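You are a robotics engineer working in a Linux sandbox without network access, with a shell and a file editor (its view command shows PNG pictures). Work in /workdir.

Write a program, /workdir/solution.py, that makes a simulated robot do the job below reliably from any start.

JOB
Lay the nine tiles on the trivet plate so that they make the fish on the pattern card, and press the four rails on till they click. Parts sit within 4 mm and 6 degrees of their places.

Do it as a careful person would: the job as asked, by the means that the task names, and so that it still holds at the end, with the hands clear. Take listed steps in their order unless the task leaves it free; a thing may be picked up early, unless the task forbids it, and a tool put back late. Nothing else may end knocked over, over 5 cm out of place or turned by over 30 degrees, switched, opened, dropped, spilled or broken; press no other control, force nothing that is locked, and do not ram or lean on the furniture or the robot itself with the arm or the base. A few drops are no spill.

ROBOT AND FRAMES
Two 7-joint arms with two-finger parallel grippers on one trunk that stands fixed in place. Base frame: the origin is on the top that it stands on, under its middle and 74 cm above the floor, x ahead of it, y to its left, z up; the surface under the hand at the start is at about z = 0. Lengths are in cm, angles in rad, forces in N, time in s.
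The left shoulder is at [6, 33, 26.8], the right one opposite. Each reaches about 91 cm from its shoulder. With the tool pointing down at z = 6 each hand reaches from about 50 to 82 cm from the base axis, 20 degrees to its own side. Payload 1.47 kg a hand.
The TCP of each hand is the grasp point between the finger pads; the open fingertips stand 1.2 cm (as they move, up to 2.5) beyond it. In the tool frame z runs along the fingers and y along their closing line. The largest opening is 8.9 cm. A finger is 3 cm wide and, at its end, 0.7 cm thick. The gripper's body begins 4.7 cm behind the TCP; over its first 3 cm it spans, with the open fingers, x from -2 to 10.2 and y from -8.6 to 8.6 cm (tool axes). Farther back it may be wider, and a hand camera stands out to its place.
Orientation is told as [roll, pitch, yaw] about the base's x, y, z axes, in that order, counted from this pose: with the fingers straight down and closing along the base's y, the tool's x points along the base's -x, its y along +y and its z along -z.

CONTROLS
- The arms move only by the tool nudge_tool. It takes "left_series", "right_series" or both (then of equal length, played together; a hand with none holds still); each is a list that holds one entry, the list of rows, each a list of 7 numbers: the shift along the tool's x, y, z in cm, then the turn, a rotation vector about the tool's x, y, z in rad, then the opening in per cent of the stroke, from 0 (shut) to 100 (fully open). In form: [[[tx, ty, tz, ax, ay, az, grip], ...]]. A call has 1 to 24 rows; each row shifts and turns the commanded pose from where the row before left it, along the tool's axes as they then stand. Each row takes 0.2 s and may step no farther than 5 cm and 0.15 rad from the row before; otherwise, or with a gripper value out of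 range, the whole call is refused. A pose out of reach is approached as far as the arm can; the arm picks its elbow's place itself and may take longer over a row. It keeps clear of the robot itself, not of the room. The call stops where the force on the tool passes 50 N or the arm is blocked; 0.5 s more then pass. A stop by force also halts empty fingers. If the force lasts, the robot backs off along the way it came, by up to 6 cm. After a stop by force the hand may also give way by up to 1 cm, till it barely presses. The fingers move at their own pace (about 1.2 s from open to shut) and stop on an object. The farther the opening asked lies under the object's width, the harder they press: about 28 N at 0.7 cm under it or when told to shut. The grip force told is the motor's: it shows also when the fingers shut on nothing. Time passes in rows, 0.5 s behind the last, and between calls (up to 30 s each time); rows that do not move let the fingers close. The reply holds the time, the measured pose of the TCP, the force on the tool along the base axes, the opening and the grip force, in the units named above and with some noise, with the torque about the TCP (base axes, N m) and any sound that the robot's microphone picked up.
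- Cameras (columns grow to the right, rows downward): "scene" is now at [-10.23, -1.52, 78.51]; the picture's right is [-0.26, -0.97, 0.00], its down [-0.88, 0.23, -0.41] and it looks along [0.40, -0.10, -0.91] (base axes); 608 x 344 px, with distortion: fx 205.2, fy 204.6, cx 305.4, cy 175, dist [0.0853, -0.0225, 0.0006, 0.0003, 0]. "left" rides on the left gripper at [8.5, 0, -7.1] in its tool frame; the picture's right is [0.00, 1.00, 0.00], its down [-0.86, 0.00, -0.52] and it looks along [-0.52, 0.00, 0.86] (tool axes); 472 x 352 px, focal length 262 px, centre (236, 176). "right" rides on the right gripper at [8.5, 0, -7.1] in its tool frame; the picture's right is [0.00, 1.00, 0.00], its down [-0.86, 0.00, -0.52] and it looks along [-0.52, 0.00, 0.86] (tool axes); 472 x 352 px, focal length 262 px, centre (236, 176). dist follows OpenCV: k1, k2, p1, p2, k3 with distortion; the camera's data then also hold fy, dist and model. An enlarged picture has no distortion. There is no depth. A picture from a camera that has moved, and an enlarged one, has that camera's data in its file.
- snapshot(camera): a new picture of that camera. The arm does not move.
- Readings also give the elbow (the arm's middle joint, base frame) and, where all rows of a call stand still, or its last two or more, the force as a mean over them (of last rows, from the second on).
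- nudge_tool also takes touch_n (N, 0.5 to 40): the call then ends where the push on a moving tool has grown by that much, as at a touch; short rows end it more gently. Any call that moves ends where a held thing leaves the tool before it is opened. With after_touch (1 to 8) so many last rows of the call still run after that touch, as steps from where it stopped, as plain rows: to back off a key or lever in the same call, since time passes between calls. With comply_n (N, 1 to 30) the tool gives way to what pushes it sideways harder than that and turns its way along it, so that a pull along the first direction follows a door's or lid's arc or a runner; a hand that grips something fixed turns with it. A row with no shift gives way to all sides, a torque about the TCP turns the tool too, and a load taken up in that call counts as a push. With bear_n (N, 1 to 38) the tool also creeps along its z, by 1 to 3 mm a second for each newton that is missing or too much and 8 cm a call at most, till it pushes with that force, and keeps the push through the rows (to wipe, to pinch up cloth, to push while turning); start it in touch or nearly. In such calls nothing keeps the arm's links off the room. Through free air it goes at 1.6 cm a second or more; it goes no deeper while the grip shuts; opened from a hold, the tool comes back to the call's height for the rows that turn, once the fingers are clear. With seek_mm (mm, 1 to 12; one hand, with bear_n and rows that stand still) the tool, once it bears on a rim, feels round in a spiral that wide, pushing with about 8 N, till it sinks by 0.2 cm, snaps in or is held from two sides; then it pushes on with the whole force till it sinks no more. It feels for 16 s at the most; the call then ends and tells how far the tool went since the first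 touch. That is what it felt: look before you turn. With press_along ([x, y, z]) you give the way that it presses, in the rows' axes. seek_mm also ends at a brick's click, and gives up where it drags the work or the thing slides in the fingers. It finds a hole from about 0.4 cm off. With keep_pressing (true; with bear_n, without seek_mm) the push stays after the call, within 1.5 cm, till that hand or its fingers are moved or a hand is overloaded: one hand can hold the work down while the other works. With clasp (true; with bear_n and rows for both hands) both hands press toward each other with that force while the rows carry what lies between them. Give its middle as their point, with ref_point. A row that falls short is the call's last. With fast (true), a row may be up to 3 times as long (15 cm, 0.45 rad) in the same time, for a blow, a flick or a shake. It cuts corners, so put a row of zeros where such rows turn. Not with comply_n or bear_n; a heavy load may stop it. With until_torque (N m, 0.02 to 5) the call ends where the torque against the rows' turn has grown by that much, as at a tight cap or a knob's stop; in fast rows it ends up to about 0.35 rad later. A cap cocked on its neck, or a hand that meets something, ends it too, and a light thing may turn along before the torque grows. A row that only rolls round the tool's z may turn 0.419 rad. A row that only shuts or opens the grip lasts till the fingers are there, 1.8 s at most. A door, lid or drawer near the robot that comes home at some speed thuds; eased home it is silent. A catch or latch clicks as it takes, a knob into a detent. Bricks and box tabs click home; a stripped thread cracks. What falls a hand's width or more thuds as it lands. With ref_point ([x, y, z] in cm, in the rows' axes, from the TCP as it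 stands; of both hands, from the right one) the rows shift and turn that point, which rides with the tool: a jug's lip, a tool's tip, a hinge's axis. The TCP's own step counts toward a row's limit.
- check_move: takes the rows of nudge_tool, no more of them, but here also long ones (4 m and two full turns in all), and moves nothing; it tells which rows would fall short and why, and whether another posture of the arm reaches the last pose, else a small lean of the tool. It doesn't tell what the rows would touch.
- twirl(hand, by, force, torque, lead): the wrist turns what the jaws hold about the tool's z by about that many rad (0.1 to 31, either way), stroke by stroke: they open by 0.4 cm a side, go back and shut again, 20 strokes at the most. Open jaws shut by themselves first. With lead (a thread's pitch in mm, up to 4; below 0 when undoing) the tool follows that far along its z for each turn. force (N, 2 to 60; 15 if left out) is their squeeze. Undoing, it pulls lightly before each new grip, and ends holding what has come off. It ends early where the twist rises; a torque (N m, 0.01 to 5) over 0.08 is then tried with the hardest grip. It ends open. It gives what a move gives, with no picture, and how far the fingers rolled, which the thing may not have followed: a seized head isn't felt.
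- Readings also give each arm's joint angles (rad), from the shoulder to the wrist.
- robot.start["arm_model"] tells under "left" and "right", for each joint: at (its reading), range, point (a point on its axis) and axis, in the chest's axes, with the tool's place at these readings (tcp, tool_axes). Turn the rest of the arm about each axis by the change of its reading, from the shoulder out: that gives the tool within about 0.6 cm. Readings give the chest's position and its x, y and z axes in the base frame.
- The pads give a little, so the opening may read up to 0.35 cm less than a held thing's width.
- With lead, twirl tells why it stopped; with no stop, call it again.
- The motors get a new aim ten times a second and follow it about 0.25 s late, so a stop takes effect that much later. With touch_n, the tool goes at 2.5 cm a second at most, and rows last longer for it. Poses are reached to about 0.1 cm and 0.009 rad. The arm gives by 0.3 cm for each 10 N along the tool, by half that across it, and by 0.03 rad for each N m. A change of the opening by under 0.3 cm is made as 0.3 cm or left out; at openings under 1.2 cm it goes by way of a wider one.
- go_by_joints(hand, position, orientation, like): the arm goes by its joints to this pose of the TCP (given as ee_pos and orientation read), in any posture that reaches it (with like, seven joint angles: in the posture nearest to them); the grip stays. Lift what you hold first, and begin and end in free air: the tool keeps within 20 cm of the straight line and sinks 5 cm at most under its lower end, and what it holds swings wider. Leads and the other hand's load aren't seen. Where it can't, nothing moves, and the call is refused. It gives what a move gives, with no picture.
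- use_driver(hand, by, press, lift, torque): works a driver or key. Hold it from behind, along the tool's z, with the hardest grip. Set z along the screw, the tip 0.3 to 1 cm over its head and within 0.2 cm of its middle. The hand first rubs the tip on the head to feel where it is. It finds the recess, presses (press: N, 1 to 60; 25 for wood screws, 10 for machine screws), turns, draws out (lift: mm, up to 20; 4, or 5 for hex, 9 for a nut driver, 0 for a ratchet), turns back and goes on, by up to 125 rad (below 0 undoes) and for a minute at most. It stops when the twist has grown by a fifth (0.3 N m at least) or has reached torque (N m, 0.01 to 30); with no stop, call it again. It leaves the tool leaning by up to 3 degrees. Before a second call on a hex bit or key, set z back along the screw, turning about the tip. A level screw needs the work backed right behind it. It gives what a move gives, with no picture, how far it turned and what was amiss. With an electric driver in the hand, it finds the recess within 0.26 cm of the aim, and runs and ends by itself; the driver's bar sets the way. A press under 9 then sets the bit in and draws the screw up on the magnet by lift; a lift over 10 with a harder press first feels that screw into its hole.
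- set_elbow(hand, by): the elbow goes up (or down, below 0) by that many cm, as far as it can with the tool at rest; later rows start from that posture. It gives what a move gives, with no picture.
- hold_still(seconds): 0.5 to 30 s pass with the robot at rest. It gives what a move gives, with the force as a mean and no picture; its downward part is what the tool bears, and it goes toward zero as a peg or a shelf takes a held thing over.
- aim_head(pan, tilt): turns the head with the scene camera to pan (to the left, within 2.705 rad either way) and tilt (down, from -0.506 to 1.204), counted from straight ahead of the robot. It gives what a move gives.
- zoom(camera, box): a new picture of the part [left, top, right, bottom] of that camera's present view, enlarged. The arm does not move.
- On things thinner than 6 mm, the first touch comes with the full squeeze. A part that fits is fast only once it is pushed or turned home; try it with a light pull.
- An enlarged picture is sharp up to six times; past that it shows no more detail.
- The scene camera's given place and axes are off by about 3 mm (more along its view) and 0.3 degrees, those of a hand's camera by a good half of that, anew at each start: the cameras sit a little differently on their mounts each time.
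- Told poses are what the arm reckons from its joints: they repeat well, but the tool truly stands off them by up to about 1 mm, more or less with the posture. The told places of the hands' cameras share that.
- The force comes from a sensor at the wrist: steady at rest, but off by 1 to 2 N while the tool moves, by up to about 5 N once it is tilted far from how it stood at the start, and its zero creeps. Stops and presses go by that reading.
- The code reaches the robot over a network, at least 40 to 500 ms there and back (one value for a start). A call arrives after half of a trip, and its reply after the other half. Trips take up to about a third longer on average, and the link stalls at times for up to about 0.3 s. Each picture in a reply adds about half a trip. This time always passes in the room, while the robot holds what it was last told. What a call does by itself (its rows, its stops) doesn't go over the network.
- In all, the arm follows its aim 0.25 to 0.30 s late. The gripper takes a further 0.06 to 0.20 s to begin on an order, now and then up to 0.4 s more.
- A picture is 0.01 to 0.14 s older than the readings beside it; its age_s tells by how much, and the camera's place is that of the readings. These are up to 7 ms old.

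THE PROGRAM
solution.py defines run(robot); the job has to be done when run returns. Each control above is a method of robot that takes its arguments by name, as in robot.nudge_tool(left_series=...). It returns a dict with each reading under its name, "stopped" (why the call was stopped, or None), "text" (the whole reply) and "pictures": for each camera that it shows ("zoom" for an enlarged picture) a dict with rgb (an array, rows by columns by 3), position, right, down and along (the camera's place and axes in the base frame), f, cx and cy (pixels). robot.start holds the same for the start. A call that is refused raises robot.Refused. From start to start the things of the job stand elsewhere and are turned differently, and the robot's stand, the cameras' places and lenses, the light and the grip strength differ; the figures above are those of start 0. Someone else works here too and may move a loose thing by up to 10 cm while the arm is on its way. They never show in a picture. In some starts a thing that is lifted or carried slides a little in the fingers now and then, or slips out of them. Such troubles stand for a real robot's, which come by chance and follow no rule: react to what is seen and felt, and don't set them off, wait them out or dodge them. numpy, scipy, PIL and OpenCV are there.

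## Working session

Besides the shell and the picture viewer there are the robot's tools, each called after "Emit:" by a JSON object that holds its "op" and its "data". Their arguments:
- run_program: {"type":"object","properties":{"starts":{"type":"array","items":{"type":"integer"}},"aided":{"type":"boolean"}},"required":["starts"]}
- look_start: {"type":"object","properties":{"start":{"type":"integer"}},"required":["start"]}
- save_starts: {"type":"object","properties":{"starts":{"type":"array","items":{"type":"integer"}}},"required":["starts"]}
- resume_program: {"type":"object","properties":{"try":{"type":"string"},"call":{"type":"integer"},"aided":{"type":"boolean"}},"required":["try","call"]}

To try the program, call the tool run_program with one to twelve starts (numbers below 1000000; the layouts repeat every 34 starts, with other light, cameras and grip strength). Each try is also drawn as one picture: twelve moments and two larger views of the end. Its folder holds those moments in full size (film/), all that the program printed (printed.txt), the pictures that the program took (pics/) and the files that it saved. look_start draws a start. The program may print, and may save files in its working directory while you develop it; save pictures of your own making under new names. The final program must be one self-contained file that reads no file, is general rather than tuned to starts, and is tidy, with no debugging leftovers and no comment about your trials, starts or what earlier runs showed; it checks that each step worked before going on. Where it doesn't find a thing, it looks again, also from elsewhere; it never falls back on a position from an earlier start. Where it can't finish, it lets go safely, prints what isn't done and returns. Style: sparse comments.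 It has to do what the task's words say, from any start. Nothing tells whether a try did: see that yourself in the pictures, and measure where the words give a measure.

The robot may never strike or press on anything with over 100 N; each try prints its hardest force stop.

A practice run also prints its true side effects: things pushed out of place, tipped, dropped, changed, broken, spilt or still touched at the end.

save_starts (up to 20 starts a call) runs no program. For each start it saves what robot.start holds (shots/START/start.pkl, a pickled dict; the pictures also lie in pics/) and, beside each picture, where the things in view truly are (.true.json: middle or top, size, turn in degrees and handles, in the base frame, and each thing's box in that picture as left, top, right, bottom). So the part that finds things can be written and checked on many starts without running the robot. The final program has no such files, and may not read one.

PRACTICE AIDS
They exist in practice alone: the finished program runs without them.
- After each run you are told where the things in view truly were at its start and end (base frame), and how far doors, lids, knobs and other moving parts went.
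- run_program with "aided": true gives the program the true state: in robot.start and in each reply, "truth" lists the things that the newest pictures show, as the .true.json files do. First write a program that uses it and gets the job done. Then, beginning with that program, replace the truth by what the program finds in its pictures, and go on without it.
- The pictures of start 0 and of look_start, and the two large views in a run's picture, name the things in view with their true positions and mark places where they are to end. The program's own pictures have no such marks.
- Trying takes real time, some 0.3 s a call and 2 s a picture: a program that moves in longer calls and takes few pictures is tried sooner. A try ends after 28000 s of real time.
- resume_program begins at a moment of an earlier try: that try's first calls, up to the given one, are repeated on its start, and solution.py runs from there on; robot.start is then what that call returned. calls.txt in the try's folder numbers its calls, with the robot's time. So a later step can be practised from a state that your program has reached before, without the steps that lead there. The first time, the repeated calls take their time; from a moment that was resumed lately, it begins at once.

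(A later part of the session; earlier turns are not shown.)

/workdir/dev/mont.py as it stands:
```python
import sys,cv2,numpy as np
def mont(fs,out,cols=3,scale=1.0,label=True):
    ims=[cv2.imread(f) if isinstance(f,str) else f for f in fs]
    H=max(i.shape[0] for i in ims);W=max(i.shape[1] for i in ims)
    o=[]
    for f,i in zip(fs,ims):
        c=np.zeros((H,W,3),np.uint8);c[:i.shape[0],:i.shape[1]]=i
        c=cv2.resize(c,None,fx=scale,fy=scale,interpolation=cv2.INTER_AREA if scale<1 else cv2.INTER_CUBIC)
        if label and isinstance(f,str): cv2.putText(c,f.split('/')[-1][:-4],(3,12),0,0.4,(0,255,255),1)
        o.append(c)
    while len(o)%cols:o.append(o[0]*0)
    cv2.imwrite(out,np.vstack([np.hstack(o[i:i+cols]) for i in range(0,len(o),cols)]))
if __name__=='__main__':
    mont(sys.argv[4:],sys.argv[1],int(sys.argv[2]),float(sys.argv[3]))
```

Emit:
{"op": "run_program", "data": {"starts": [147,148,149,150,151,152,153,154,155,156,157,158]}}

```text
start 147: the program ran to its end; ended at 681 s after 395 calls; force stops 0; side effects: none; picture: runs/063_start147/film.png
truly, at the start (base frame, cm): trivet plate middle [29.5, -11.9, 1.0], turned 2.0 degrees; sgraffito tile middle [35.2, -50.6, 0.6], turned -17.0 degrees; sgraffito tile middle [23.2, 20.4, 0.6], turned 115.0 degrees; sgraffito tile middle [34.7, 24.8, 0.6], turned -41.0 degrees; sgraffito tile middle [30.0, -40.8, 0.6], turned 88.0 degrees; sgraffito tile middle [34.6, 9.7, 0.6], turned -70.0 degrees; sgraffito tile middle [45.0, -19.5, 0.6], turned -154.0 degrees; sgraffito tile middle [10.5, -19.5, 0.6], turned -114.0 degrees; sgraffito tile middle [11.5, -1.7, 0.6], turned 46.0 degrees; sgraffito tile middle [34.6, 33.4, 0.6], turned -137.0 degrees; long rail middle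 [46.2, 5.5, 0.6], turned -88.0 degrees; short rail middle [54.5, 22.0, 0.6], turned 24.0 degrees; long rail middle [44.1, -37.6, 0.6], turned -82.0 degrees; short rail middle [55.8, -42.2, 0.6], turned 50.0 degrees; pattern card middle [61.6, -9.7, 13.3], turned -90.0 degrees
truly, at the end (base frame, cm): trivet plate middle [29.5, -11.9, 1.0], turned 2.0 degrees; sgraffito tile middle [24.4, -8.8, 1.5], turned 2.0 degrees; sgraffito tile middle [29.4, -8.6, 1.5], turned 2.0 degrees; sgraffito tile middle [34.4, -8.5, 1.5], turned 2.0 degrees; sgraffito tile middle [24.7, -13.9, 1.5], turned 2.0 degrees; sgraffito tile middle [29.7, -13.6, 1.5], turned 2.0 degrees; sgraffito tile middle [34.7, -13.5, 1.5], turned 2.0 degrees; sgraffito tile middle [24.8, -18.9, 1.5], turned 2.0 degrees; sgraffito tile middle [29.8, -18.7, 1.5], turned 2.0 degrees; sgraffito tile middle [34.8, -18.4, 1.5], turned 2.0 degrees; long rail middle [29.3, -5.0, 1.5], turned 2.0 degrees; short rail middle [38.3, -13.4, 1.5], turned 2.0 degrees; long rail middle [29.9, -22.4, 1.5], turned 2.0 degrees; short rail middle [20.9, -14.0, 1.5], turned -178.0 degrees
The fish is laid and the four rails are pressed on.

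start 148: the program ran to its end; ended at 653 s after 381 calls; force stops 0; side effects: none; picture: runs/063_start148/film.png
truly, at the start (base frame, cm): trivet plate middle [36.0, 17.9, 1.0], turned 51.0 degrees; sgraffito tile middle [22.2, 34.2, 0.6], turned -102.0 degrees; sgraffito tile middle [66.6, 29.5, 0.6], turned -170.0 degrees; sgraffito tile middle [30.1, 54.1, 0.6], turned -94.0 degrees; sgraffito tile middle [-3.3, 23.5, 0.6], turned 113.0 degrees; sgraffito tile middle [44.4, 41.5, 0.6], turned -49.0 degrees; sgraffito tile middle [24.9, -15.6, 0.6], turned -6.0 degrees; sgraffito tile middle [17.9, 9.6, 0.6], turned -179.0 degrees; sgraffito tile middle [41.5, 50.5, 0.6], turned 65.0 degrees; long rail middle [52.7, 33.0, 0.6], turned -166.0 degrees; short rail middle [65.2, 43.7, 0.6], turned -130.0 degrees; long rail middle [19.4, -0.3, 0.6], turned -123.0 degrees; short rail middle [18.6, -9.6, 0.6], turned 136.0 degrees; pattern card middle [54.4, -2.3, 13.3], turned -136.0 degrees
truly, at the end (base frame, cm): trivet plate middle [36.0, 17.9, 1.0], turned 51.0 degrees; sgraffito tile middle [30.3, 16.0, 1.5], turned 51.0 degrees; sgraffito tile middle [33.4, 19.9, 1.5], turned 51.0 degrees; sgraffito tile middle [36.7, 23.7, 1.5], turned 51.0 degrees; sgraffito tile middle [34.2, 12.8, 1.5], turned 51.0 degrees; sgraffito tile middle [37.4, 16.7, 1.5], turned 52.0 degrees; sgraffito tile middle [40.6, 20.6, 1.5], turned 51.0 degrees; sgraffito tile middle [38.1, 9.7, 1.5], turned 52.0 degrees; sgraffito tile middle [41.3, 13.6, 1.5], turned 52.0 degrees; sgraffito tile middle [44.5, 17.5, 1.5], turned 51.0 degrees; long rail middle [30.6, 22.3, 1.5], turned -129.0 degrees; short rail middle [42.9, 23.6, 1.5], turned -129.0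 degrees; long rail middle [44.2, 11.3, 1.5], turned -129.0 degrees; short rail middle [31.9, 10.0, 1.5], turned -129.0 degrees
The fish is laid and the four rails are pressed on.

start 149: the program ran to its end; ended at 709 s after 412 calls; force stops 0; side effects: none; picture: runs/063_start149/film.png
truly, at the start (base frame, cm): trivet plate middle [39.8, -15.9, 1.0], turned -93.0 degrees; sgraffito tile middle [13.9, -19.7, 0.6], turned -136.0 degrees; sgraffito tile middle [36.8, 29.8, 0.6], turned 133.0 degrees; sgraffito tile middle [16.8, 16.0, 0.6], turned 105.0 degrees; sgraffito tile middle [34.1, -41.8, 0.6], turned 104.0 degrees; sgraffito tile middle [16.6, -11.3, 0.6], turned -66.0 degrees; sgraffito tile middle [27.0, -34.4, 0.6], turned -93.0 degrees; sgraffito tile middle [54.2, -45.3, 0.6], turned -7.0 degrees; sgraffito tile middle [33.1, 17.4, 0.6], turned 162.0 degrees; sgraffito tile middle [18.3, 6.0, 0.6], turned -149.0 degrees; long rail middle [40.5, 7.3, 0.6], turned -90.0 degrees; short rail middle [47.2, 17.5, 0.6], turned 161.0 degrees; long rail middle [42.4, -39.6, 0.6], turned -88.0 degrees; short rail middle [48.3, -37.6, 0.6], turned 3.0 degrees; pattern card middle [65.9, -14.9, 13.3], turned -91.0 degrees
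truly, at the end (base frame, cm): trivet plate middle [39.8, -15.9, 1.0], turned -93.0 degrees; sgraffito tile middle [43.3, -11.0, 1.5], turned -93.0 degrees; sgraffito tile middle [43.0, -16.0, 1.5], turned -92.0 degrees; sgraffito tile middle [42.8, -21.0, 1.5], turned -92.0 degrees; sgraffito tile middle [38.3, -10.7, 1.5], turned -92.0 degrees; sgraffito tile middle [38.0, -15.8, 1.5], turned -92.0 degrees; sgraffito tile middle [37.8, -20.8, 1.5], turned -92.0 degrees; sgraffito tile middle [33.2, -10.4, 1.5], turned -93.0 degrees; sgraffito tile middle [33.1, -15.5, 1.5], turned -92.0 degrees; sgraffito tile middle [32.8, -20.5, 1.5], turned -92.0 degrees; long rail middle [29.2, -15.4, 1.5], turned -93.0 degrees; short rail middle [38.4, -7.0, 1.5], turned 87.0 degrees; long rail middle [46.7, -16.2, 1.5], turned -93.0 degrees; short rail middle [37.6, -24.5, 1.5], turned 87.0 degrees
Setback: tile 5 is not in the fingers.
The fish is laid and the four rails are pressed on.

start 150: the program ran to its end; ended at 720 s after 434 calls; force stops 0; side effects: none; picture: runs/063_start150/film.png
truly, at the start (base frame, cm): trivet plate middle [42.8, 15.6, 1.0], turned 45.0 degrees; sgraffito tile middle [25.0, 10.9, 0.6], turned 91.0 degrees; sgraffito tile middle [41.6, 39.6, 0.6], turned 38.0 degrees; sgraffito tile middle [52.5, 40.5, 0.6], turned -33.0 degrees; sgraffito tile middle [19.6, 3.4, 0.6], turned -34.0 degrees; sgraffito tile middle [41.7, 59.9, 0.6], turned -86.0 degrees; sgraffito tile middle [29.3, 33.4, 0.6], turned 72.0 degrees; sgraffito tile middle [15.2, 21.9, 0.6], turned -46.0 degrees; sgraffito tile middle [55.0, 56.4, 0.6], turned -139.0 degrees; sgraffito tile middle [55.2, 28.2, 0.6], turned 94.0 degrees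; long rail middle [65.5, 49.0, 0.6], turned -144.0 degrees; short rail middle [74.1, 26.8, 0.6], turned -174.0 degrees; long rail middle [22.1, -3.1, 0.6], turned -134.0 degrees; short rail middle [24.8, -11.6, 0.6], turned -22.0 degrees; pattern card middle [57.5, -5.1, 13.3], turned -132.0 degrees
truly, at the end (base frame, cm): trivet plate middle [42.8, 15.6, 1.0], turned 45.0 degrees; sgraffito tile middle [37.0, 14.3, 1.5], turned 44.0 degrees; sgraffito tile middle [40.6, 17.8, 1.5], turned 44.0 degrees; sgraffito tile middle [44.2, 21.3, 1.5], turned 44.0 degrees; sgraffito tile middle [40.5, 10.7, 1.5], turned 44.0 degrees; sgraffito tile middle [44.1, 14.3, 1.5], turned 44.0 degrees; sgraffito tile middle [47.7, 17.8, 1.5], turned 44.0 degrees; sgraffito tile middle [44.0, 7.2, 1.5], turned 44.0 degrees; sgraffito tile middle [47.6, 10.7, 1.5], turned 44.0 degrees; sgraffito tile middle [51.2, 14.2, 1.5], turned 44.0 degrees; long rail middle [50.2, 8.0, 1.5], turned -135.0 degrees; short rail middle [50.3, 20.4, 1.5], turned -135.0 degrees; long rail middle [38.0, 20.5, 1.5], turned -136.0 degrees; short rail middle [37.9, 8.1, 1.5], turned 45.0 degrees
Setback: the fingers did not get down round tile 1.
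Setback: tile 3 is not in the fingers.
The fish is laid and the four rails are pressed on.

start 151: the program ran to its end; ended at 848 s after 478 calls; force stops 0; side effects: none; picture: runs/063_start151/film.png
truly, at the start (base frame, cm): trivet plate middle [35.8, -27.7, 1.0], turned -97.0 degrees; sgraffito tile middle [54.2, -51.6, 0.6], turned -63.0 degrees; sgraffito tile middle [15.7, -23.4, 0.6], turned -128.0 degrees; sgraffito tile middle [22.3, 18.9, 0.6], turned -116.0 degrees; sgraffito tile middle [48.0, 12.8, 0.6], turned 161.0 degrees; sgraffito tile middle [32.0, -49.2, 0.6], turned -118.0 degrees; sgraffito tile middle [40.6, -48.2, 0.6], turned 53.0 degrees; sgraffito tile middle [31.0, 5.8, 0.6], turned -95.0 degrees; sgraffito tile middle [30.4, -3.6, 0.6], turned 111.0 degrees; long rail middle [37.7, -3.3, 0.6], turned -96.0 degrees; short rail middle [54.0, 5.6, 0.6], turned -81.0 degrees; long rail middle [28.3, -63.1, 0.6], turned 159.0 degrees; short rail middle [47.5, -49.0, 0.6], turned 0.0 degrees; pattern card middle [64.9, -25.0, 13.3], turned -90.0 degrees
truly, at the end (base frame, cm): trivet plate middle [35.8, -27.7, 1.0], turned -97.0 degrees; sgraffito tile middle [39.7, -23.0, 1.5], turned -97.0 degrees; sgraffito tile middle [39.1, -28.0, 1.5], turned -97.0 degrees; sgraffito tile middle [38.5, -33.1, 1.5], turned -97.0 degrees; sgraffito tile middle [34.6, -22.3, 1.5], turned -97.0 degrees; sgraffito tile middle [34.1, -27.3, 1.5], turned -97.0 degrees; sgraffito tile middle [33.5, -32.3, 1.5], turned -97.0 degrees; sgraffito tile middle [29.6, -21.8, 1.5], turned -97.0 degrees; sgraffito tile middle [29.2, -26.8, 1.5], turned -97.0 degrees; sgraffito tile middle [28.5, -31.8, 1.5], turned -97.0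 degrees; long rail middle [42.7, -28.5, 1.5], turned -97.0 degrees; short rail middle [35.1, -18.8, 1.5], turned 83.0 degrees; long rail middle [25.3, -26.4, 1.5], turned -97.0 degrees; short rail middle [32.9, -36.1, 1.5], turned 83.0 degrees
The fish is laid and the four rails are pressed on.

start 152: the program ran to its end; ended at 820 s after 452 calls; force stops 0; side effects: none; picture: runs/063_start152/film.png
truly, at the start (base frame, cm): trivet plate middle [38.9, 24.0, 1.0], turned -93.0 degrees; sgraffito tile middle [28.6, -15.1, 0.6], turned 89.0 degrees; sgraffito tile middle [16.7, 23.8, 0.6], turned -125.0 degrees; sgraffito tile middle [56.1, -9.7, 0.6], turned -23.0 degrees; sgraffito tile middle [21.3, 31.7, 0.6], turned 101.0 degrees; sgraffito tile middle [30.3, -2.9, 0.6], turned -108.0 degrees; sgraffito tile middle [18.1, 3.9, 0.6], turned -38.0 degrees; sgraffito tile middle [25.4, 62.8, 0.6], turned -22.0 degrees; sgraffito tile middle [32.2, 49.1, 0.6], turned -84.0 degrees; long rail middle [39.2, 49.0, 0.6], turned 82.0 degrees; short rail middle [48.0, 48.0, 0.6], turned 155.0 degrees; long rail middle [40.2, -9.9, 0.6], turned -72.0 degrees; short rail middle [49.6, -0.4, 0.6], turned 3.0 degrees; pattern card middle [65.3, 17.3, 13.3], turned -89.0 degrees
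truly, at the end (base frame, cm): trivet plate middle [38.9, 24.0, 1.0], turned -93.0 degrees; sgraffito tile middle [42.4, 28.9, 1.5], turned -93.0 degrees; sgraffito tile middle [42.1, 23.9, 1.5], turned -93.0 degrees; sgraffito tile middle [41.9, 18.8, 1.5], turned -93.0 degrees; sgraffito tile middle [37.4, 29.3, 1.5], turned -93.0 degrees; sgraffito tile middle [37.1, 24.3, 1.5], turned -93.0 degrees; sgraffito tile middle [36.9, 19.3, 1.5], turned -93.0 degrees; sgraffito tile middle [32.4, 29.5, 1.5], turned -93.0 degrees; sgraffito tile middle [32.1, 24.5, 1.5], turned -93.0 degrees; sgraffito tile middle [31.9, 19.5, 1.5], turned -93.0 degrees; long rail middle [45.9, 23.6, 1.5], turned 87.0 degrees; short rail middle [37.6, 32.8, 1.5], turned 87.0 degrees; long rail middle [28.4, 24.6, 1.5], turned -93.0 degrees; short rail middle [36.7, 15.4, 1.5], turned 87.0 degrees
The fish is laid and the four rails are pressed on.

start 153: the program ran to its end; ended at 736 s after 396 calls; force stops 0; side effects: none; picture: runs/063_start153/film.png
truly, at the start (base frame, cm): trivet plate middle [30.5, -9.2, 1.0], turned -137.0 degrees; sgraffito tile middle [15.9, -20.7, 0.6], turned 38.0 degrees; sgraffito tile middle [12.6, 3.4, 0.6], turned -109.0 degrees; sgraffito tile middle [25.4, -26.2, 0.6], turned -105.0 degrees; sgraffito tile middle [45.8, -29.4, 0.6], turned -73.0 degrees; sgraffito tile middle [2.2, -18.8, 0.6], turned 66.0 degrees; sgraffito tile middle [59.2, -35.2, 0.6], turned 124.0 degrees; sgraffito tile middle [48.3, -41.3, 0.6], turned -118.0 degrees; sgraffito tile middle [-4.6, 11.8, 0.6], turned -156.0 degrees; sgraffito tile middle [35.8, 7.5, 0.6], turned 32.0 degrees; long rail middle [18.2, 12.5, 0.6], turned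 -45.0 degrees; short rail middle [29.9, 25.6, 0.6], turned 111.0 degrees; long rail middle [34.8, -41.0, 0.6], turned -53.0 degrees; short rail middle [56.7, -20.2, 0.6], turned -139.0 degrees; pattern card middle [55.5, 10.5, 13.3], turned -45.0 degrees
truly, at the end (base frame, cm): trivet plate middle [30.5, -9.2, 1.0], turned -137.0 degrees; sgraffito tile middle [36.4, -8.1, 1.5], turned -137.0 degrees; sgraffito tile middle [32.7, -11.5, 1.5], turned -137.0 degrees; sgraffito tile middle [29.1, -15.0, 1.5], turned -137.0 degrees; sgraffito tile middle [33.0, -4.4, 1.5], turned -137.0 degrees; sgraffito tile middle [29.3, -7.8, 1.5], turned -137.0 degrees; sgraffito tile middle [25.7, -11.3, 1.5], turned -136.0 degrees; sgraffito tile middle [29.5, -0.7, 1.5], turned -137.0 degrees; sgraffito tile middle [25.8, -4.2, 1.5], turned -137.0 degrees; sgraffito tile middle [22.2, -7.7, 1.5], turned -136.0 degrees; long rail middle [23.3, -1.6, 1.5], turned 44.0 degrees; short rail middle [35.6, -1.9, 1.5], turned 43.0 degrees; long rail middle [35.3, -14.3, 1.5], turned 43.0 degrees; short rail middle [22.9, -13.9, 1.5], turned -137.0 degrees
Setback: tile 2 is not in the fingers.
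The fish is laid and the four rails are pressed on.

start 154: the program ran to its end; ended at 773 s after 415 calls; force stops 0; side effects: none; picture: runs/063_start154/film.png
truly, at the start (base frame, cm): trivet plate middle [42.4, 16.3, 1.0], turned -133.0 degrees; sgraffito tile middle [26.2, 29.0, 0.6], turned 50.0 degrees; sgraffito tile middle [51.3, 42.7, 0.6], turned 96.0 degrees; sgraffito tile middle [74.4, 51.8, 0.6], turned 152.0 degrees; sgraffito tile middle [23.0, -2.9, 0.6], turned -130.0 degrees; sgraffito tile middle [46.2, 61.2, 0.6], turned -66.0 degrees; sgraffito tile middle [40.7, 38.0, 0.6], turned -131.0 degrees; sgraffito tile middle [15.0, 23.3, 0.6], turned 146.0 degrees; sgraffito tile middle [55.7, 53.7, 0.6], turned -43.0 degrees; sgraffito tile middle [53.4, 33.1, 0.6], turned 130.0 degrees; long rail middle [66.7, 36.5, 0.6], turned -136.0 degrees; short rail middle [73.8, 28.6, 0.6], turned -106.0 degrees; long rail middle [27.1, 4.3, 0.6], turned 147.0 degrees; short rail middle [32.1, -17.7, 0.6], turned 11.0 degrees; pattern card middle [60.0, -3.4, 13.3], turned -135.0 degrees
truly, at the end (base frame, cm): trivet plate middle [42.4, 16.3, 1.0], turned -133.0 degrees; sgraffito tile middle [48.2, 17.8, 1.5], turned -133.0 degrees; sgraffito tile middle [44.7, 14.1, 1.5], turned -133.0 degrees; sgraffito tile middle [41.3, 10.4, 1.5], turned -133.0 degrees; sgraffito tile middle [44.6, 21.2, 1.5], turned -133.0 degrees; sgraffito tile middle [41.0, 17.6, 1.5], turned -133.0 degrees; sgraffito tile middle [37.6, 13.9, 1.5], turned -133.0 degrees; sgraffito tile middle [40.9, 24.7, 1.5], turned -133.0 degrees; sgraffito tile middle [37.4, 21.0, 1.5], turned -133.0 degrees; sgraffito tile middle [34.0, 17.3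, 1.5], turned -133.0 degrees; long rail middle [34.7, 23.6, 1.5], turned -133.0 degrees; short rail middle [47.1, 23.9, 1.5], turned -133.0 degrees; long rail middle [47.4, 11.6, 1.5], turned -133.0 degrees; short rail middle [35.1, 11.2, 1.5], turned 47.0 degrees
Setback: tile 6 is not in the fingers.
Setback: tile 3 is not in the fingers.
Setback: tile 3 is not in the fingers.
The fish is laid and the four rails are pressed on.

start 155: the program ran to its end; ended at 812 s after 407 calls; force stops 0; side effects: none; picture: runs/063_start155/film.png
truly, at the start (base frame, cm): trivet plate middle [40.4, -20.1, 1.0], turned 100.0 degrees; sgraffito tile middle [29.2, -41.5, 0.6], turned -152.0 degrees; sgraffito tile middle [19.1, -6.3, 0.6], turned -157.0 degrees; sgraffito tile middle [39.0, 20.6, 0.6], turned 83.0 degrees; sgraffito tile middle [32.9, -55.4, 0.6], turned 7.0 degrees; sgraffito tile middle [21.9, 7.9, 0.6], turned 19.0 degrees; sgraffito tile middle [17.6, -29.1, 0.6], turned -155.0 degrees; sgraffito tile middle [12.7, 19.7, 0.6], turned 154.0 degrees; sgraffito tile middle [48.0, -0.6, 0.6], turned -30.0 degrees; long rail middle [34.5, 2.5, 0.6], turned -65.0 degrees; short rail middle [56.9, 9.5, 0.6], turned 106.0 degrees; long rail middle [40.1, -43.2, 0.6], turned -90.0 degrees; short rail middle [53.0, -49.0, 0.6], turned 97.0 degrees; pattern card middle [64.9, -20.0, 13.3], turned -90.0 degrees
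truly, at the end (base frame, cm): trivet plate middle [40.4, -20.1, 1.0], turned 100.0 degrees; sgraffito tile middle [38.1, -25.7, 1.5], turned 100.0 degrees; sgraffito tile middle [37.3, -20.7, 1.5], turned 99.0 degrees; sgraffito tile middle [36.4, -15.7, 1.5], turned 100.0 degrees; sgraffito tile middle [43.0, -24.8, 1.5], turned 100.0 degrees; sgraffito tile middle [42.3, -19.8, 1.5], turned 99.0 degrees; sgraffito tile middle [41.4, -14.9, 1.5], turned 100.0 degrees; sgraffito tile middle [47.9, -23.9, 1.5], turned 100.0 degrees; sgraffito tile middle [47.2, -18.9, 1.5], turned 100.0 degrees; sgraffito tile middle [46.3, -14.0, 1.5], turned 100.0 degrees; long rail middle [50.8, -18.3, 1.5], turned -80.0 degrees; short rail middle [40.7, -11.2, 1.5], turned -80.0 degrees; long rail middle [33.6, -21.3, 1.5], turned -80.0 degrees; short rail middle [43.7, -28.4, 1.5], turned 100.0 degrees
The fish is laid and the four rails are pressed on.

start 156: the program ran to its end; ended at 866 s after 453 calls; force stops 0; side effects: none; picture: runs/063_start156/film.png
truly, at the start (base frame, cm): trivet plate middle [37.2, -18.0, 1.0], turned -49.0 degrees; sgraffito tile middle [26.5, -2.1, 0.6], turned 114.0 degrees; sgraffito tile middle [15.1, -5.9, 0.6], turned -119.0 degrees; sgraffito tile middle [75.3, -21.8, 0.6], turned 5.0 degrees; sgraffito tile middle [4.6, -9.8, 0.6], turned 133.0 degrees; sgraffito tile middle [53.1, -54.4, 0.6], turned 9.0 degrees; sgraffito tile middle [50.1, -27.6, 0.6], turned -159.0 degrees; sgraffito tile middle [5.9, 11.1, 0.6], turned 142.0 degrees; sgraffito tile middle [19.0, 9.0, 0.6], turned -6.0 degrees; long rail middle [17.4, -28.2, 0.6], turned -63.0 degrees; short rail middle [35.7, 8.0, 0.6], turned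 -143.0 degrees; long rail middle [54.2, -43.7, 0.6], turned -33.0 degrees; short rail middle [66.5, -28.7, 0.6], turned 17.0 degrees; pattern card middle [59.9, 5.1, 13.3], turned -44.0 degrees
truly, at the end (base frame, cm): trivet plate middle [37.2, -18.0, 1.0], turned -49.0 degrees; sgraffito tile middle [36.3, -12.1, 1.5], turned -49.0 degrees; sgraffito tile middle [39.7, -15.8, 1.5], turned -49.0 degrees; sgraffito tile middle [43.0, -19.6, 1.5], turned -49.0 degrees; sgraffito tile middle [32.6, -15.4, 1.5], turned -49.0 degrees; sgraffito tile middle [35.9, -19.1, 1.5], turned -49.0 degrees; sgraffito tile middle [39.2, -22.9, 1.5], turned -49.0 degrees; sgraffito tile middle [28.8, -18.7, 1.5], turned -49.0 degrees; sgraffito tile middle [32.2, -22.4, 1.5], turned -49.0 degrees; sgraffito tile middle [35.4, -26.2, 1.5], turned -49.0 degrees; long rail middle [42.4, -13.4, 1.5], turned -49.0 degrees; short rail middle [30.1, -12.6, 1.5], turned 131.0 degrees; long rail middle [29.3, -24.9, 1.5], turned -49.0 degrees; short rail middle [41.6, -25.8, 1.5], turned -49.0 degrees
Setback: tile 4 is not in the fingers.
Setback: tile 8 is not in the fingers.
Setback: tile 1 is not in the fingers.
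Setback: tile 7 is not in the fingers.
The fish is laid and the four rails are pressed on.

start 157: the program ran to its end; ended at 779 s after 450 calls; force stops 0; side effects: none; picture: runs/063_start157/film.png
truly, at the start (base frame, cm): trivet plate middle [36.5, -20.2, 1.0], turned -98.0 degrees; sgraffito tile middle [14.2, -3.9, 0.6], turned 101.0 degrees; sgraffito tile middle [16.3, -16.1, 0.6], turned 166.0 degrees; sgraffito tile middle [28.7, -53.5, 0.6], turned 147.0 degrees; sgraffito tile middle [32.6, 17.0, 0.6], turned 85.0 degrees; sgraffito tile middle [16.9, -24.7, 0.6], turned 23.0 degrees; sgraffito tile middle [28.0, -37.6, 0.6], turned -120.0 degrees; sgraffito tile middle [30.1, 3.8, 0.6], turned -124.0 degrees; sgraffito tile middle [15.0, 14.1, 0.6], turned 176.0 degrees; long rail middle [40.0, 20.6, 0.6], turned -96.0 degrees; short rail middle [47.2, 8.3, 0.6], turned -10.0 degrees; long rail middle [40.6, -44.7, 0.6], turned -95.0 degrees; short rail middle [46.6, -49.0, 0.6], turned 3.0 degrees; pattern card middle [65.0, -23.8, 13.3], turned -89.0 degrees
truly, at the end (base frame, cm): trivet plate middle [36.5, -20.2, 1.0], turned -98.0 degrees; sgraffito tile middle [40.4, -15.6, 1.5], turned -98.0 degrees; sgraffito tile middle [39.8, -20.7, 1.5], turned -98.0 degrees; sgraffito tile middle [39.1, -25.7, 1.5], turned -98.0 degrees; sgraffito tile middle [35.5, -14.9, 1.5], turned -98.0 degrees; sgraffito tile middle [34.8, -19.9, 1.5], turned -98.0 degrees; sgraffito tile middle [34.1, -24.9, 1.5], turned -98.0 degrees; sgraffito tile middle [30.5, -14.3, 1.5], turned -98.0 degrees; sgraffito tile middle [29.9, -19.3, 1.5], turned -98.0 degrees; sgraffito tile middle [29.2, -24.3, 1.5], turned -98.0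 degrees; long rail middle [26.1, -18.8, 1.5], turned -98.0 degrees; short rail middle [35.9, -11.3, 1.5], turned -98.0 degrees; long rail middle [43.4, -21.1, 1.5], turned -98.0 degrees; short rail middle [33.6, -28.6, 1.5], turned 82.0 degrees
The fish is laid and the four rails are pressed on.

start 158: the program ran to its end; ended at 607 s after 352 calls; force stops 0; side effects: none; picture: runs/063_start158/film.png
truly, at the start (base frame, cm): trivet plate middle [39.2, 13.8, 1.0], turned -130.0 degrees; sgraffito tile middle [32.5, -19.7, 0.6], turned -135.0 degrees; sgraffito tile middle [44.6, 31.5, 0.6], turned 139.0 degrees; sgraffito tile middle [55.8, 42.0, 0.6], turned -162.0 degrees; sgraffito tile middle [19.3, -0.8, 0.6], turned -54.0 degrees; sgraffito tile middle [57.5, 61.5, 0.6], turned 128.0 degrees; sgraffito tile middle [25.3, 29.8, 0.6], turned 3.0 degrees; sgraffito tile middle [9.7, 20.1, 0.6], turned 79.0 degrees; sgraffito tile middle [31.6, 50.2, 0.6], turned -30.0 degrees; sgraffito tile middle [64.1, 51.7, 0.6], turned 65.0 degrees; long rail middle [60.3, 34.3, 0.6], turned 41.0 degrees; short rail middle [64.3, 25.7, 0.6], turned -76.0 degrees; long rail middle [23.7, -7.3, 0.6], turned -135.0 degrees; short rail middle [23.4, -16.5, 0.6], turned -46.0 degrees; pattern card middle [60.0, -3.4, 13.3], turned -135.0 degrees
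truly, at the end (base frame, cm): trivet plate middle [39.2, 13.8, 1.0], turned -130.0 degrees; sgraffito tile middle [45.0, 15.6, 1.5], turned -130.0 degrees; sgraffito tile middle [41.7, 11.8, 1.5], turned -130.0 degrees; sgraffito tile middle [38.6, 7.9, 1.5], turned -130.0 degrees; sgraffito tile middle [41.1, 18.8, 1.5], turned -130.0 degrees; sgraffito tile middle [37.9, 15.0, 1.5], turned -130.0 degrees; sgraffito tile middle [34.7, 11.1, 1.5], turned -130.0 degrees; sgraffito tile middle [37.2, 22.0, 1.5], turned -130.0 degrees; sgraffito tile middle [34.0, 18.2, 1.5], turned -130.0 degrees; sgraffito tile middle [30.8, 14.3, 1.5], turned -130.0 degrees; long rail middle [31.1, 20.5, 1.5], turned 50.0 degrees; short rail middle [43.4, 21.7, 1.5], turned -129.0 degrees; long rail middle [44.6, 9.4, 1.5], turned -129.0 degrees; short rail middle [32.3, 8.2, 1.5], turned -129.0 degrees
The fish is laid and the four rails are pressed on.
```

```bash
cd /workdir; cat dev/measure.py; cat > tmp/r063.txt <<'E'
147 29.5 -11.9 2 24.4 -8.8 2 29.4 -8.6 2 34.4 -8.5 2 24.7 -13.9 2 29.7 -13.6 2 34.7 -13.5 2 24.8 -18.9 2 29.8 -18.7 2 34.8 -18.4 2 29.3 -5.0 2 38.3 -13.4 2 29.9 -22.4 2 20.9 -14.0 -178
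148 36.0 17.9 51 30.3 16.0 51 33.4 19.9 51 36.7 23.7 51 34.2 12.8 51 37.4 16.7 52 40.6 20.6 51 38.1 9.7 52 41.3 13.6 52 44.5 17.5 51 30.6 22.3 -129 42.9 23.6 -129 44.2 11.3 -129 31.9 10.0 -129
149 39.8 -15.9 -93 43.3 -11.0 -93 43.0 -16.0 -92 42.8 -21.0 -92 38.3 -10.7 -92 38.0 -15.8 -92 37.8 -20.8 -92 33.2 -10.4 -93 33.1 -15.5 -92 32.8 -20.5 -92 29.2 -15.4 -93 38.4 -7.0 87 46.7 -16.2 -93 37.6 -24.5 87
150 42.8 15.6 45 37.0 14.3 44 40.6 17.8 44 44.2 21.3 44 40.5 10.7 44 44.1 14.3 44 47.7 17.8 44 44.0 7.2 44 47.6 10.7 44 51.2 14.2 44 50.2 8.0 -135 50.3 20.4 -135 38.0 20.5 -136 37.9 8.1 45
151 35.8 -27.7 -97 39.7 -23.0 -97 39.1 -28.0 -97 38.5 -33.1 -97 34.6 -22.3 -97 34.1 -27.3 -97 33.5 -32.3 -97 29.6 -21.8 -97 29.2 -26.8 -97 28.5 -31.8 -97 42.7 -28.5 -97 35.1 -18.8 83 25.3 -26.4 -97 32.9 -36.1 83
152 38.9 24.0 -93 42.4 28.9 -93 42.1 23.9 -93 41.9 18.8 -93 37.4 29.3 -93 37.1 24.3 -93 36.9 19.3 -93 32.4 29.5 -93 32.1 24.5 -93 31.9 19.5 -93 45.9 23.6 87 37.6 32.8 87 28.4 24.6 -93 36.7 15.4 87
153 30.5 -9.2 -137 36.4 -8.1 -137 32.7 -11.5 -137 29.1 -15.0 -137 33.0 -4.4 -137 29.3 -7.8 -137 25.7 -11.3 -136 29.5 -0.7 -137 25.8 -4.2 -137 22.2 -7.7 -136 23.3 -1.6 44 35.6 -1.9 43 35.3 -14.3 43 22.9 -13.9 -137
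154 42.4 16.3 -133 48.2 17.8 -133 44.7 14.1 -133 41.3 10.4 -133 44.6 21.2 -133 41.0 17.6 -133 37.6 13.9 -133 40.9 24.7 -133 37.4 21.0 -133 34.0 17.3 -133 34.7 23.6 -133 47.1 23.9 -133 47.4 11.6 -133 35.1 11.2 47
155 40.4 -20.1 100 38.1 -25.7 100 37.3 -20.7 99 36.4 -15.7 100 43.0 -24.8 100 42.3 -19.8 99 41.4 -14.9 100 47.9 -23.9 100 47.2 -18.9 100 46.3 -14.0 100 50.8 -18.3 -80 40.7 -11.2 -80 33.6 -21.3 -80 43.7 -28.4 100
156 37.2 -18.0 -49 36.3 -12.1 -49 39.7 -15.8 -49 43.0 -19.6 -49 32.6 -15.4 -49 35.9 -19.1 -49 39.2 -22.9 -49 28.8 -18.7 -49 32.2 -22.4 -49 35.4 -26.2 -49 42.4 -13.4 -49 30.1 -12.6 131 29.3 -24.9 -49 41.6 -25.8 -49
157 36.5 -20.2 -98 40.4 -15.6 -98 39.8 -20.7 -98 39.1 -25.7 -98 35.5 -14.9 -98 34.8 -19.9 -98 34.1 -24.9 -98 30.5 -14.3 -98 29.9 -19.3 -98 29.2 -24.3 -98 26.1 -18.8 -98 35.9 -11.3 -98 43.4 -21.1 -98 33.6 -28.6 82
158 39.2 13.8 -130 45.0 15.6 -130 41.7 11.8 -130 38.6 7.9 -130 41.1 18.8 -130 37.9 15.0 -130 34.7 11.1 -130 37.2 22.0 -130 34.0 18.2 -130 30.8 14.3 -130 31.1 20.5 50 43.4 21.7 -129 44.6 9.4 -129 32.3 8.2 -129
E
python dev/measure.py tmp/r063.txt; fs=""; for d in runs/063_start*; do f=$(ls $d/pics/*_left.png $d/pics/*_right.png | awk -F/ '{split($NF,a,"_"); print a[1]+0, $0}' | sort -n | tail -1 | cut -d' ' -f2); fs="$fs $f"; done; python dev/mont.py tmp/m.png 4 0.8 $fs; cmp solution.py runs/063_start147/solution.py && echo same; grep -c "not in the fingers" runs/063_start*/printed.txt
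```

```text
import sys,numpy as np
C=np.array([(x,y) for y in (1,0,-1) for x in (-1,0,1)],float)
def R(a): return np.array([[np.cos(a),-np.sin(a)],[np.sin(a),np.cos(a)]])
for l in open(sys.argv[1]):
    s,*v=l.split(); v=np.array(v,float).reshape(-1,3)
    a=np.radians(v[0,2]); c=v[0,:2]-R(a)@[0,1.8]
    loc=(v[1:,:2]-c)@R(a)
    t=np.linalg.norm(loc[:9]-5.1*C,axis=1).max()*10; t5=np.linalg.norm(loc[:9]-5.0*C,axis=1).max()*10
    turn=np.abs((v[1:10,2]-v[0,2]+180)%360-180).max()
    r=[np.linalg.norm(np.abs(p)-([0,8.75] if k%2==0 else [8.75,0]))*10 for k,p in enumerate(loc[9:])]
    print(s,'tiles max %.1f mm (pitch 5.0: %.1f), %d deg; rails max %.1f mm'%(t,t5,turn,max(r)))
147 tiles max 2.4 mm (pitch 5.0: 1.7), 0 deg; rails max 0.8 mm
148 tiles max 2.5 mm (pitch 5.0: 1.1), 1 deg; rails max 0.4 mm
149 tiles max 2.1 mm (pitch 5.0: 1.7), 1 deg; rails max 0.9 mm
150 tiles max 2.7 mm (pitch 5.0: 1.6), 1 deg; rails max 1.5 mm
151 tiles max 2.7 mm (pitch 5.0: 2.2), 0 deg; rails max 0.8 mm
152 tiles max 3.1 mm (pitch 5.0: 2.2), 0 deg; rails max 0.7 mm
153 tiles max 1.7 mm (pitch 5.0: 1.2), 1 deg; rails max 1.2 mm
154 tiles max 1.3 mm (pitch 5.0: 1.2), 0 deg; rails max 1.1 mm
155 tiles max 1.8 mm (pitch 5.0: 1.3), 1 deg; rails max 0.6 mm
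156 tiles max 2.4 mm (pitch 5.0: 1.5), 0 deg; rails max 0.7 mm
157 tiles max 2.4 mm (pitch 5.0: 1.6), 0 deg; rails max 1.0 mm
158 tiles max 2.0 mm (pitch 5.0: 1.6), 0 deg; rails max 1.2 mm
same
runs/063_start147/printed.txt:0
runs/063_start148/printed.txt:0
runs/063_start149/printed.txt:1
runs/063_start150/printed.txt:1
runs/063_start151/printed.txt:0
runs/063_start152/printed.txt:0
runs/063_start153/printed.txt:1
runs/063_start154/printed.txt:3
runs/063_start155/printed.txt:0
runs/063_start156/printed.txt:4
runs/063_start157/printed.txt:0
runs/063_start158/printed.txt:0
```

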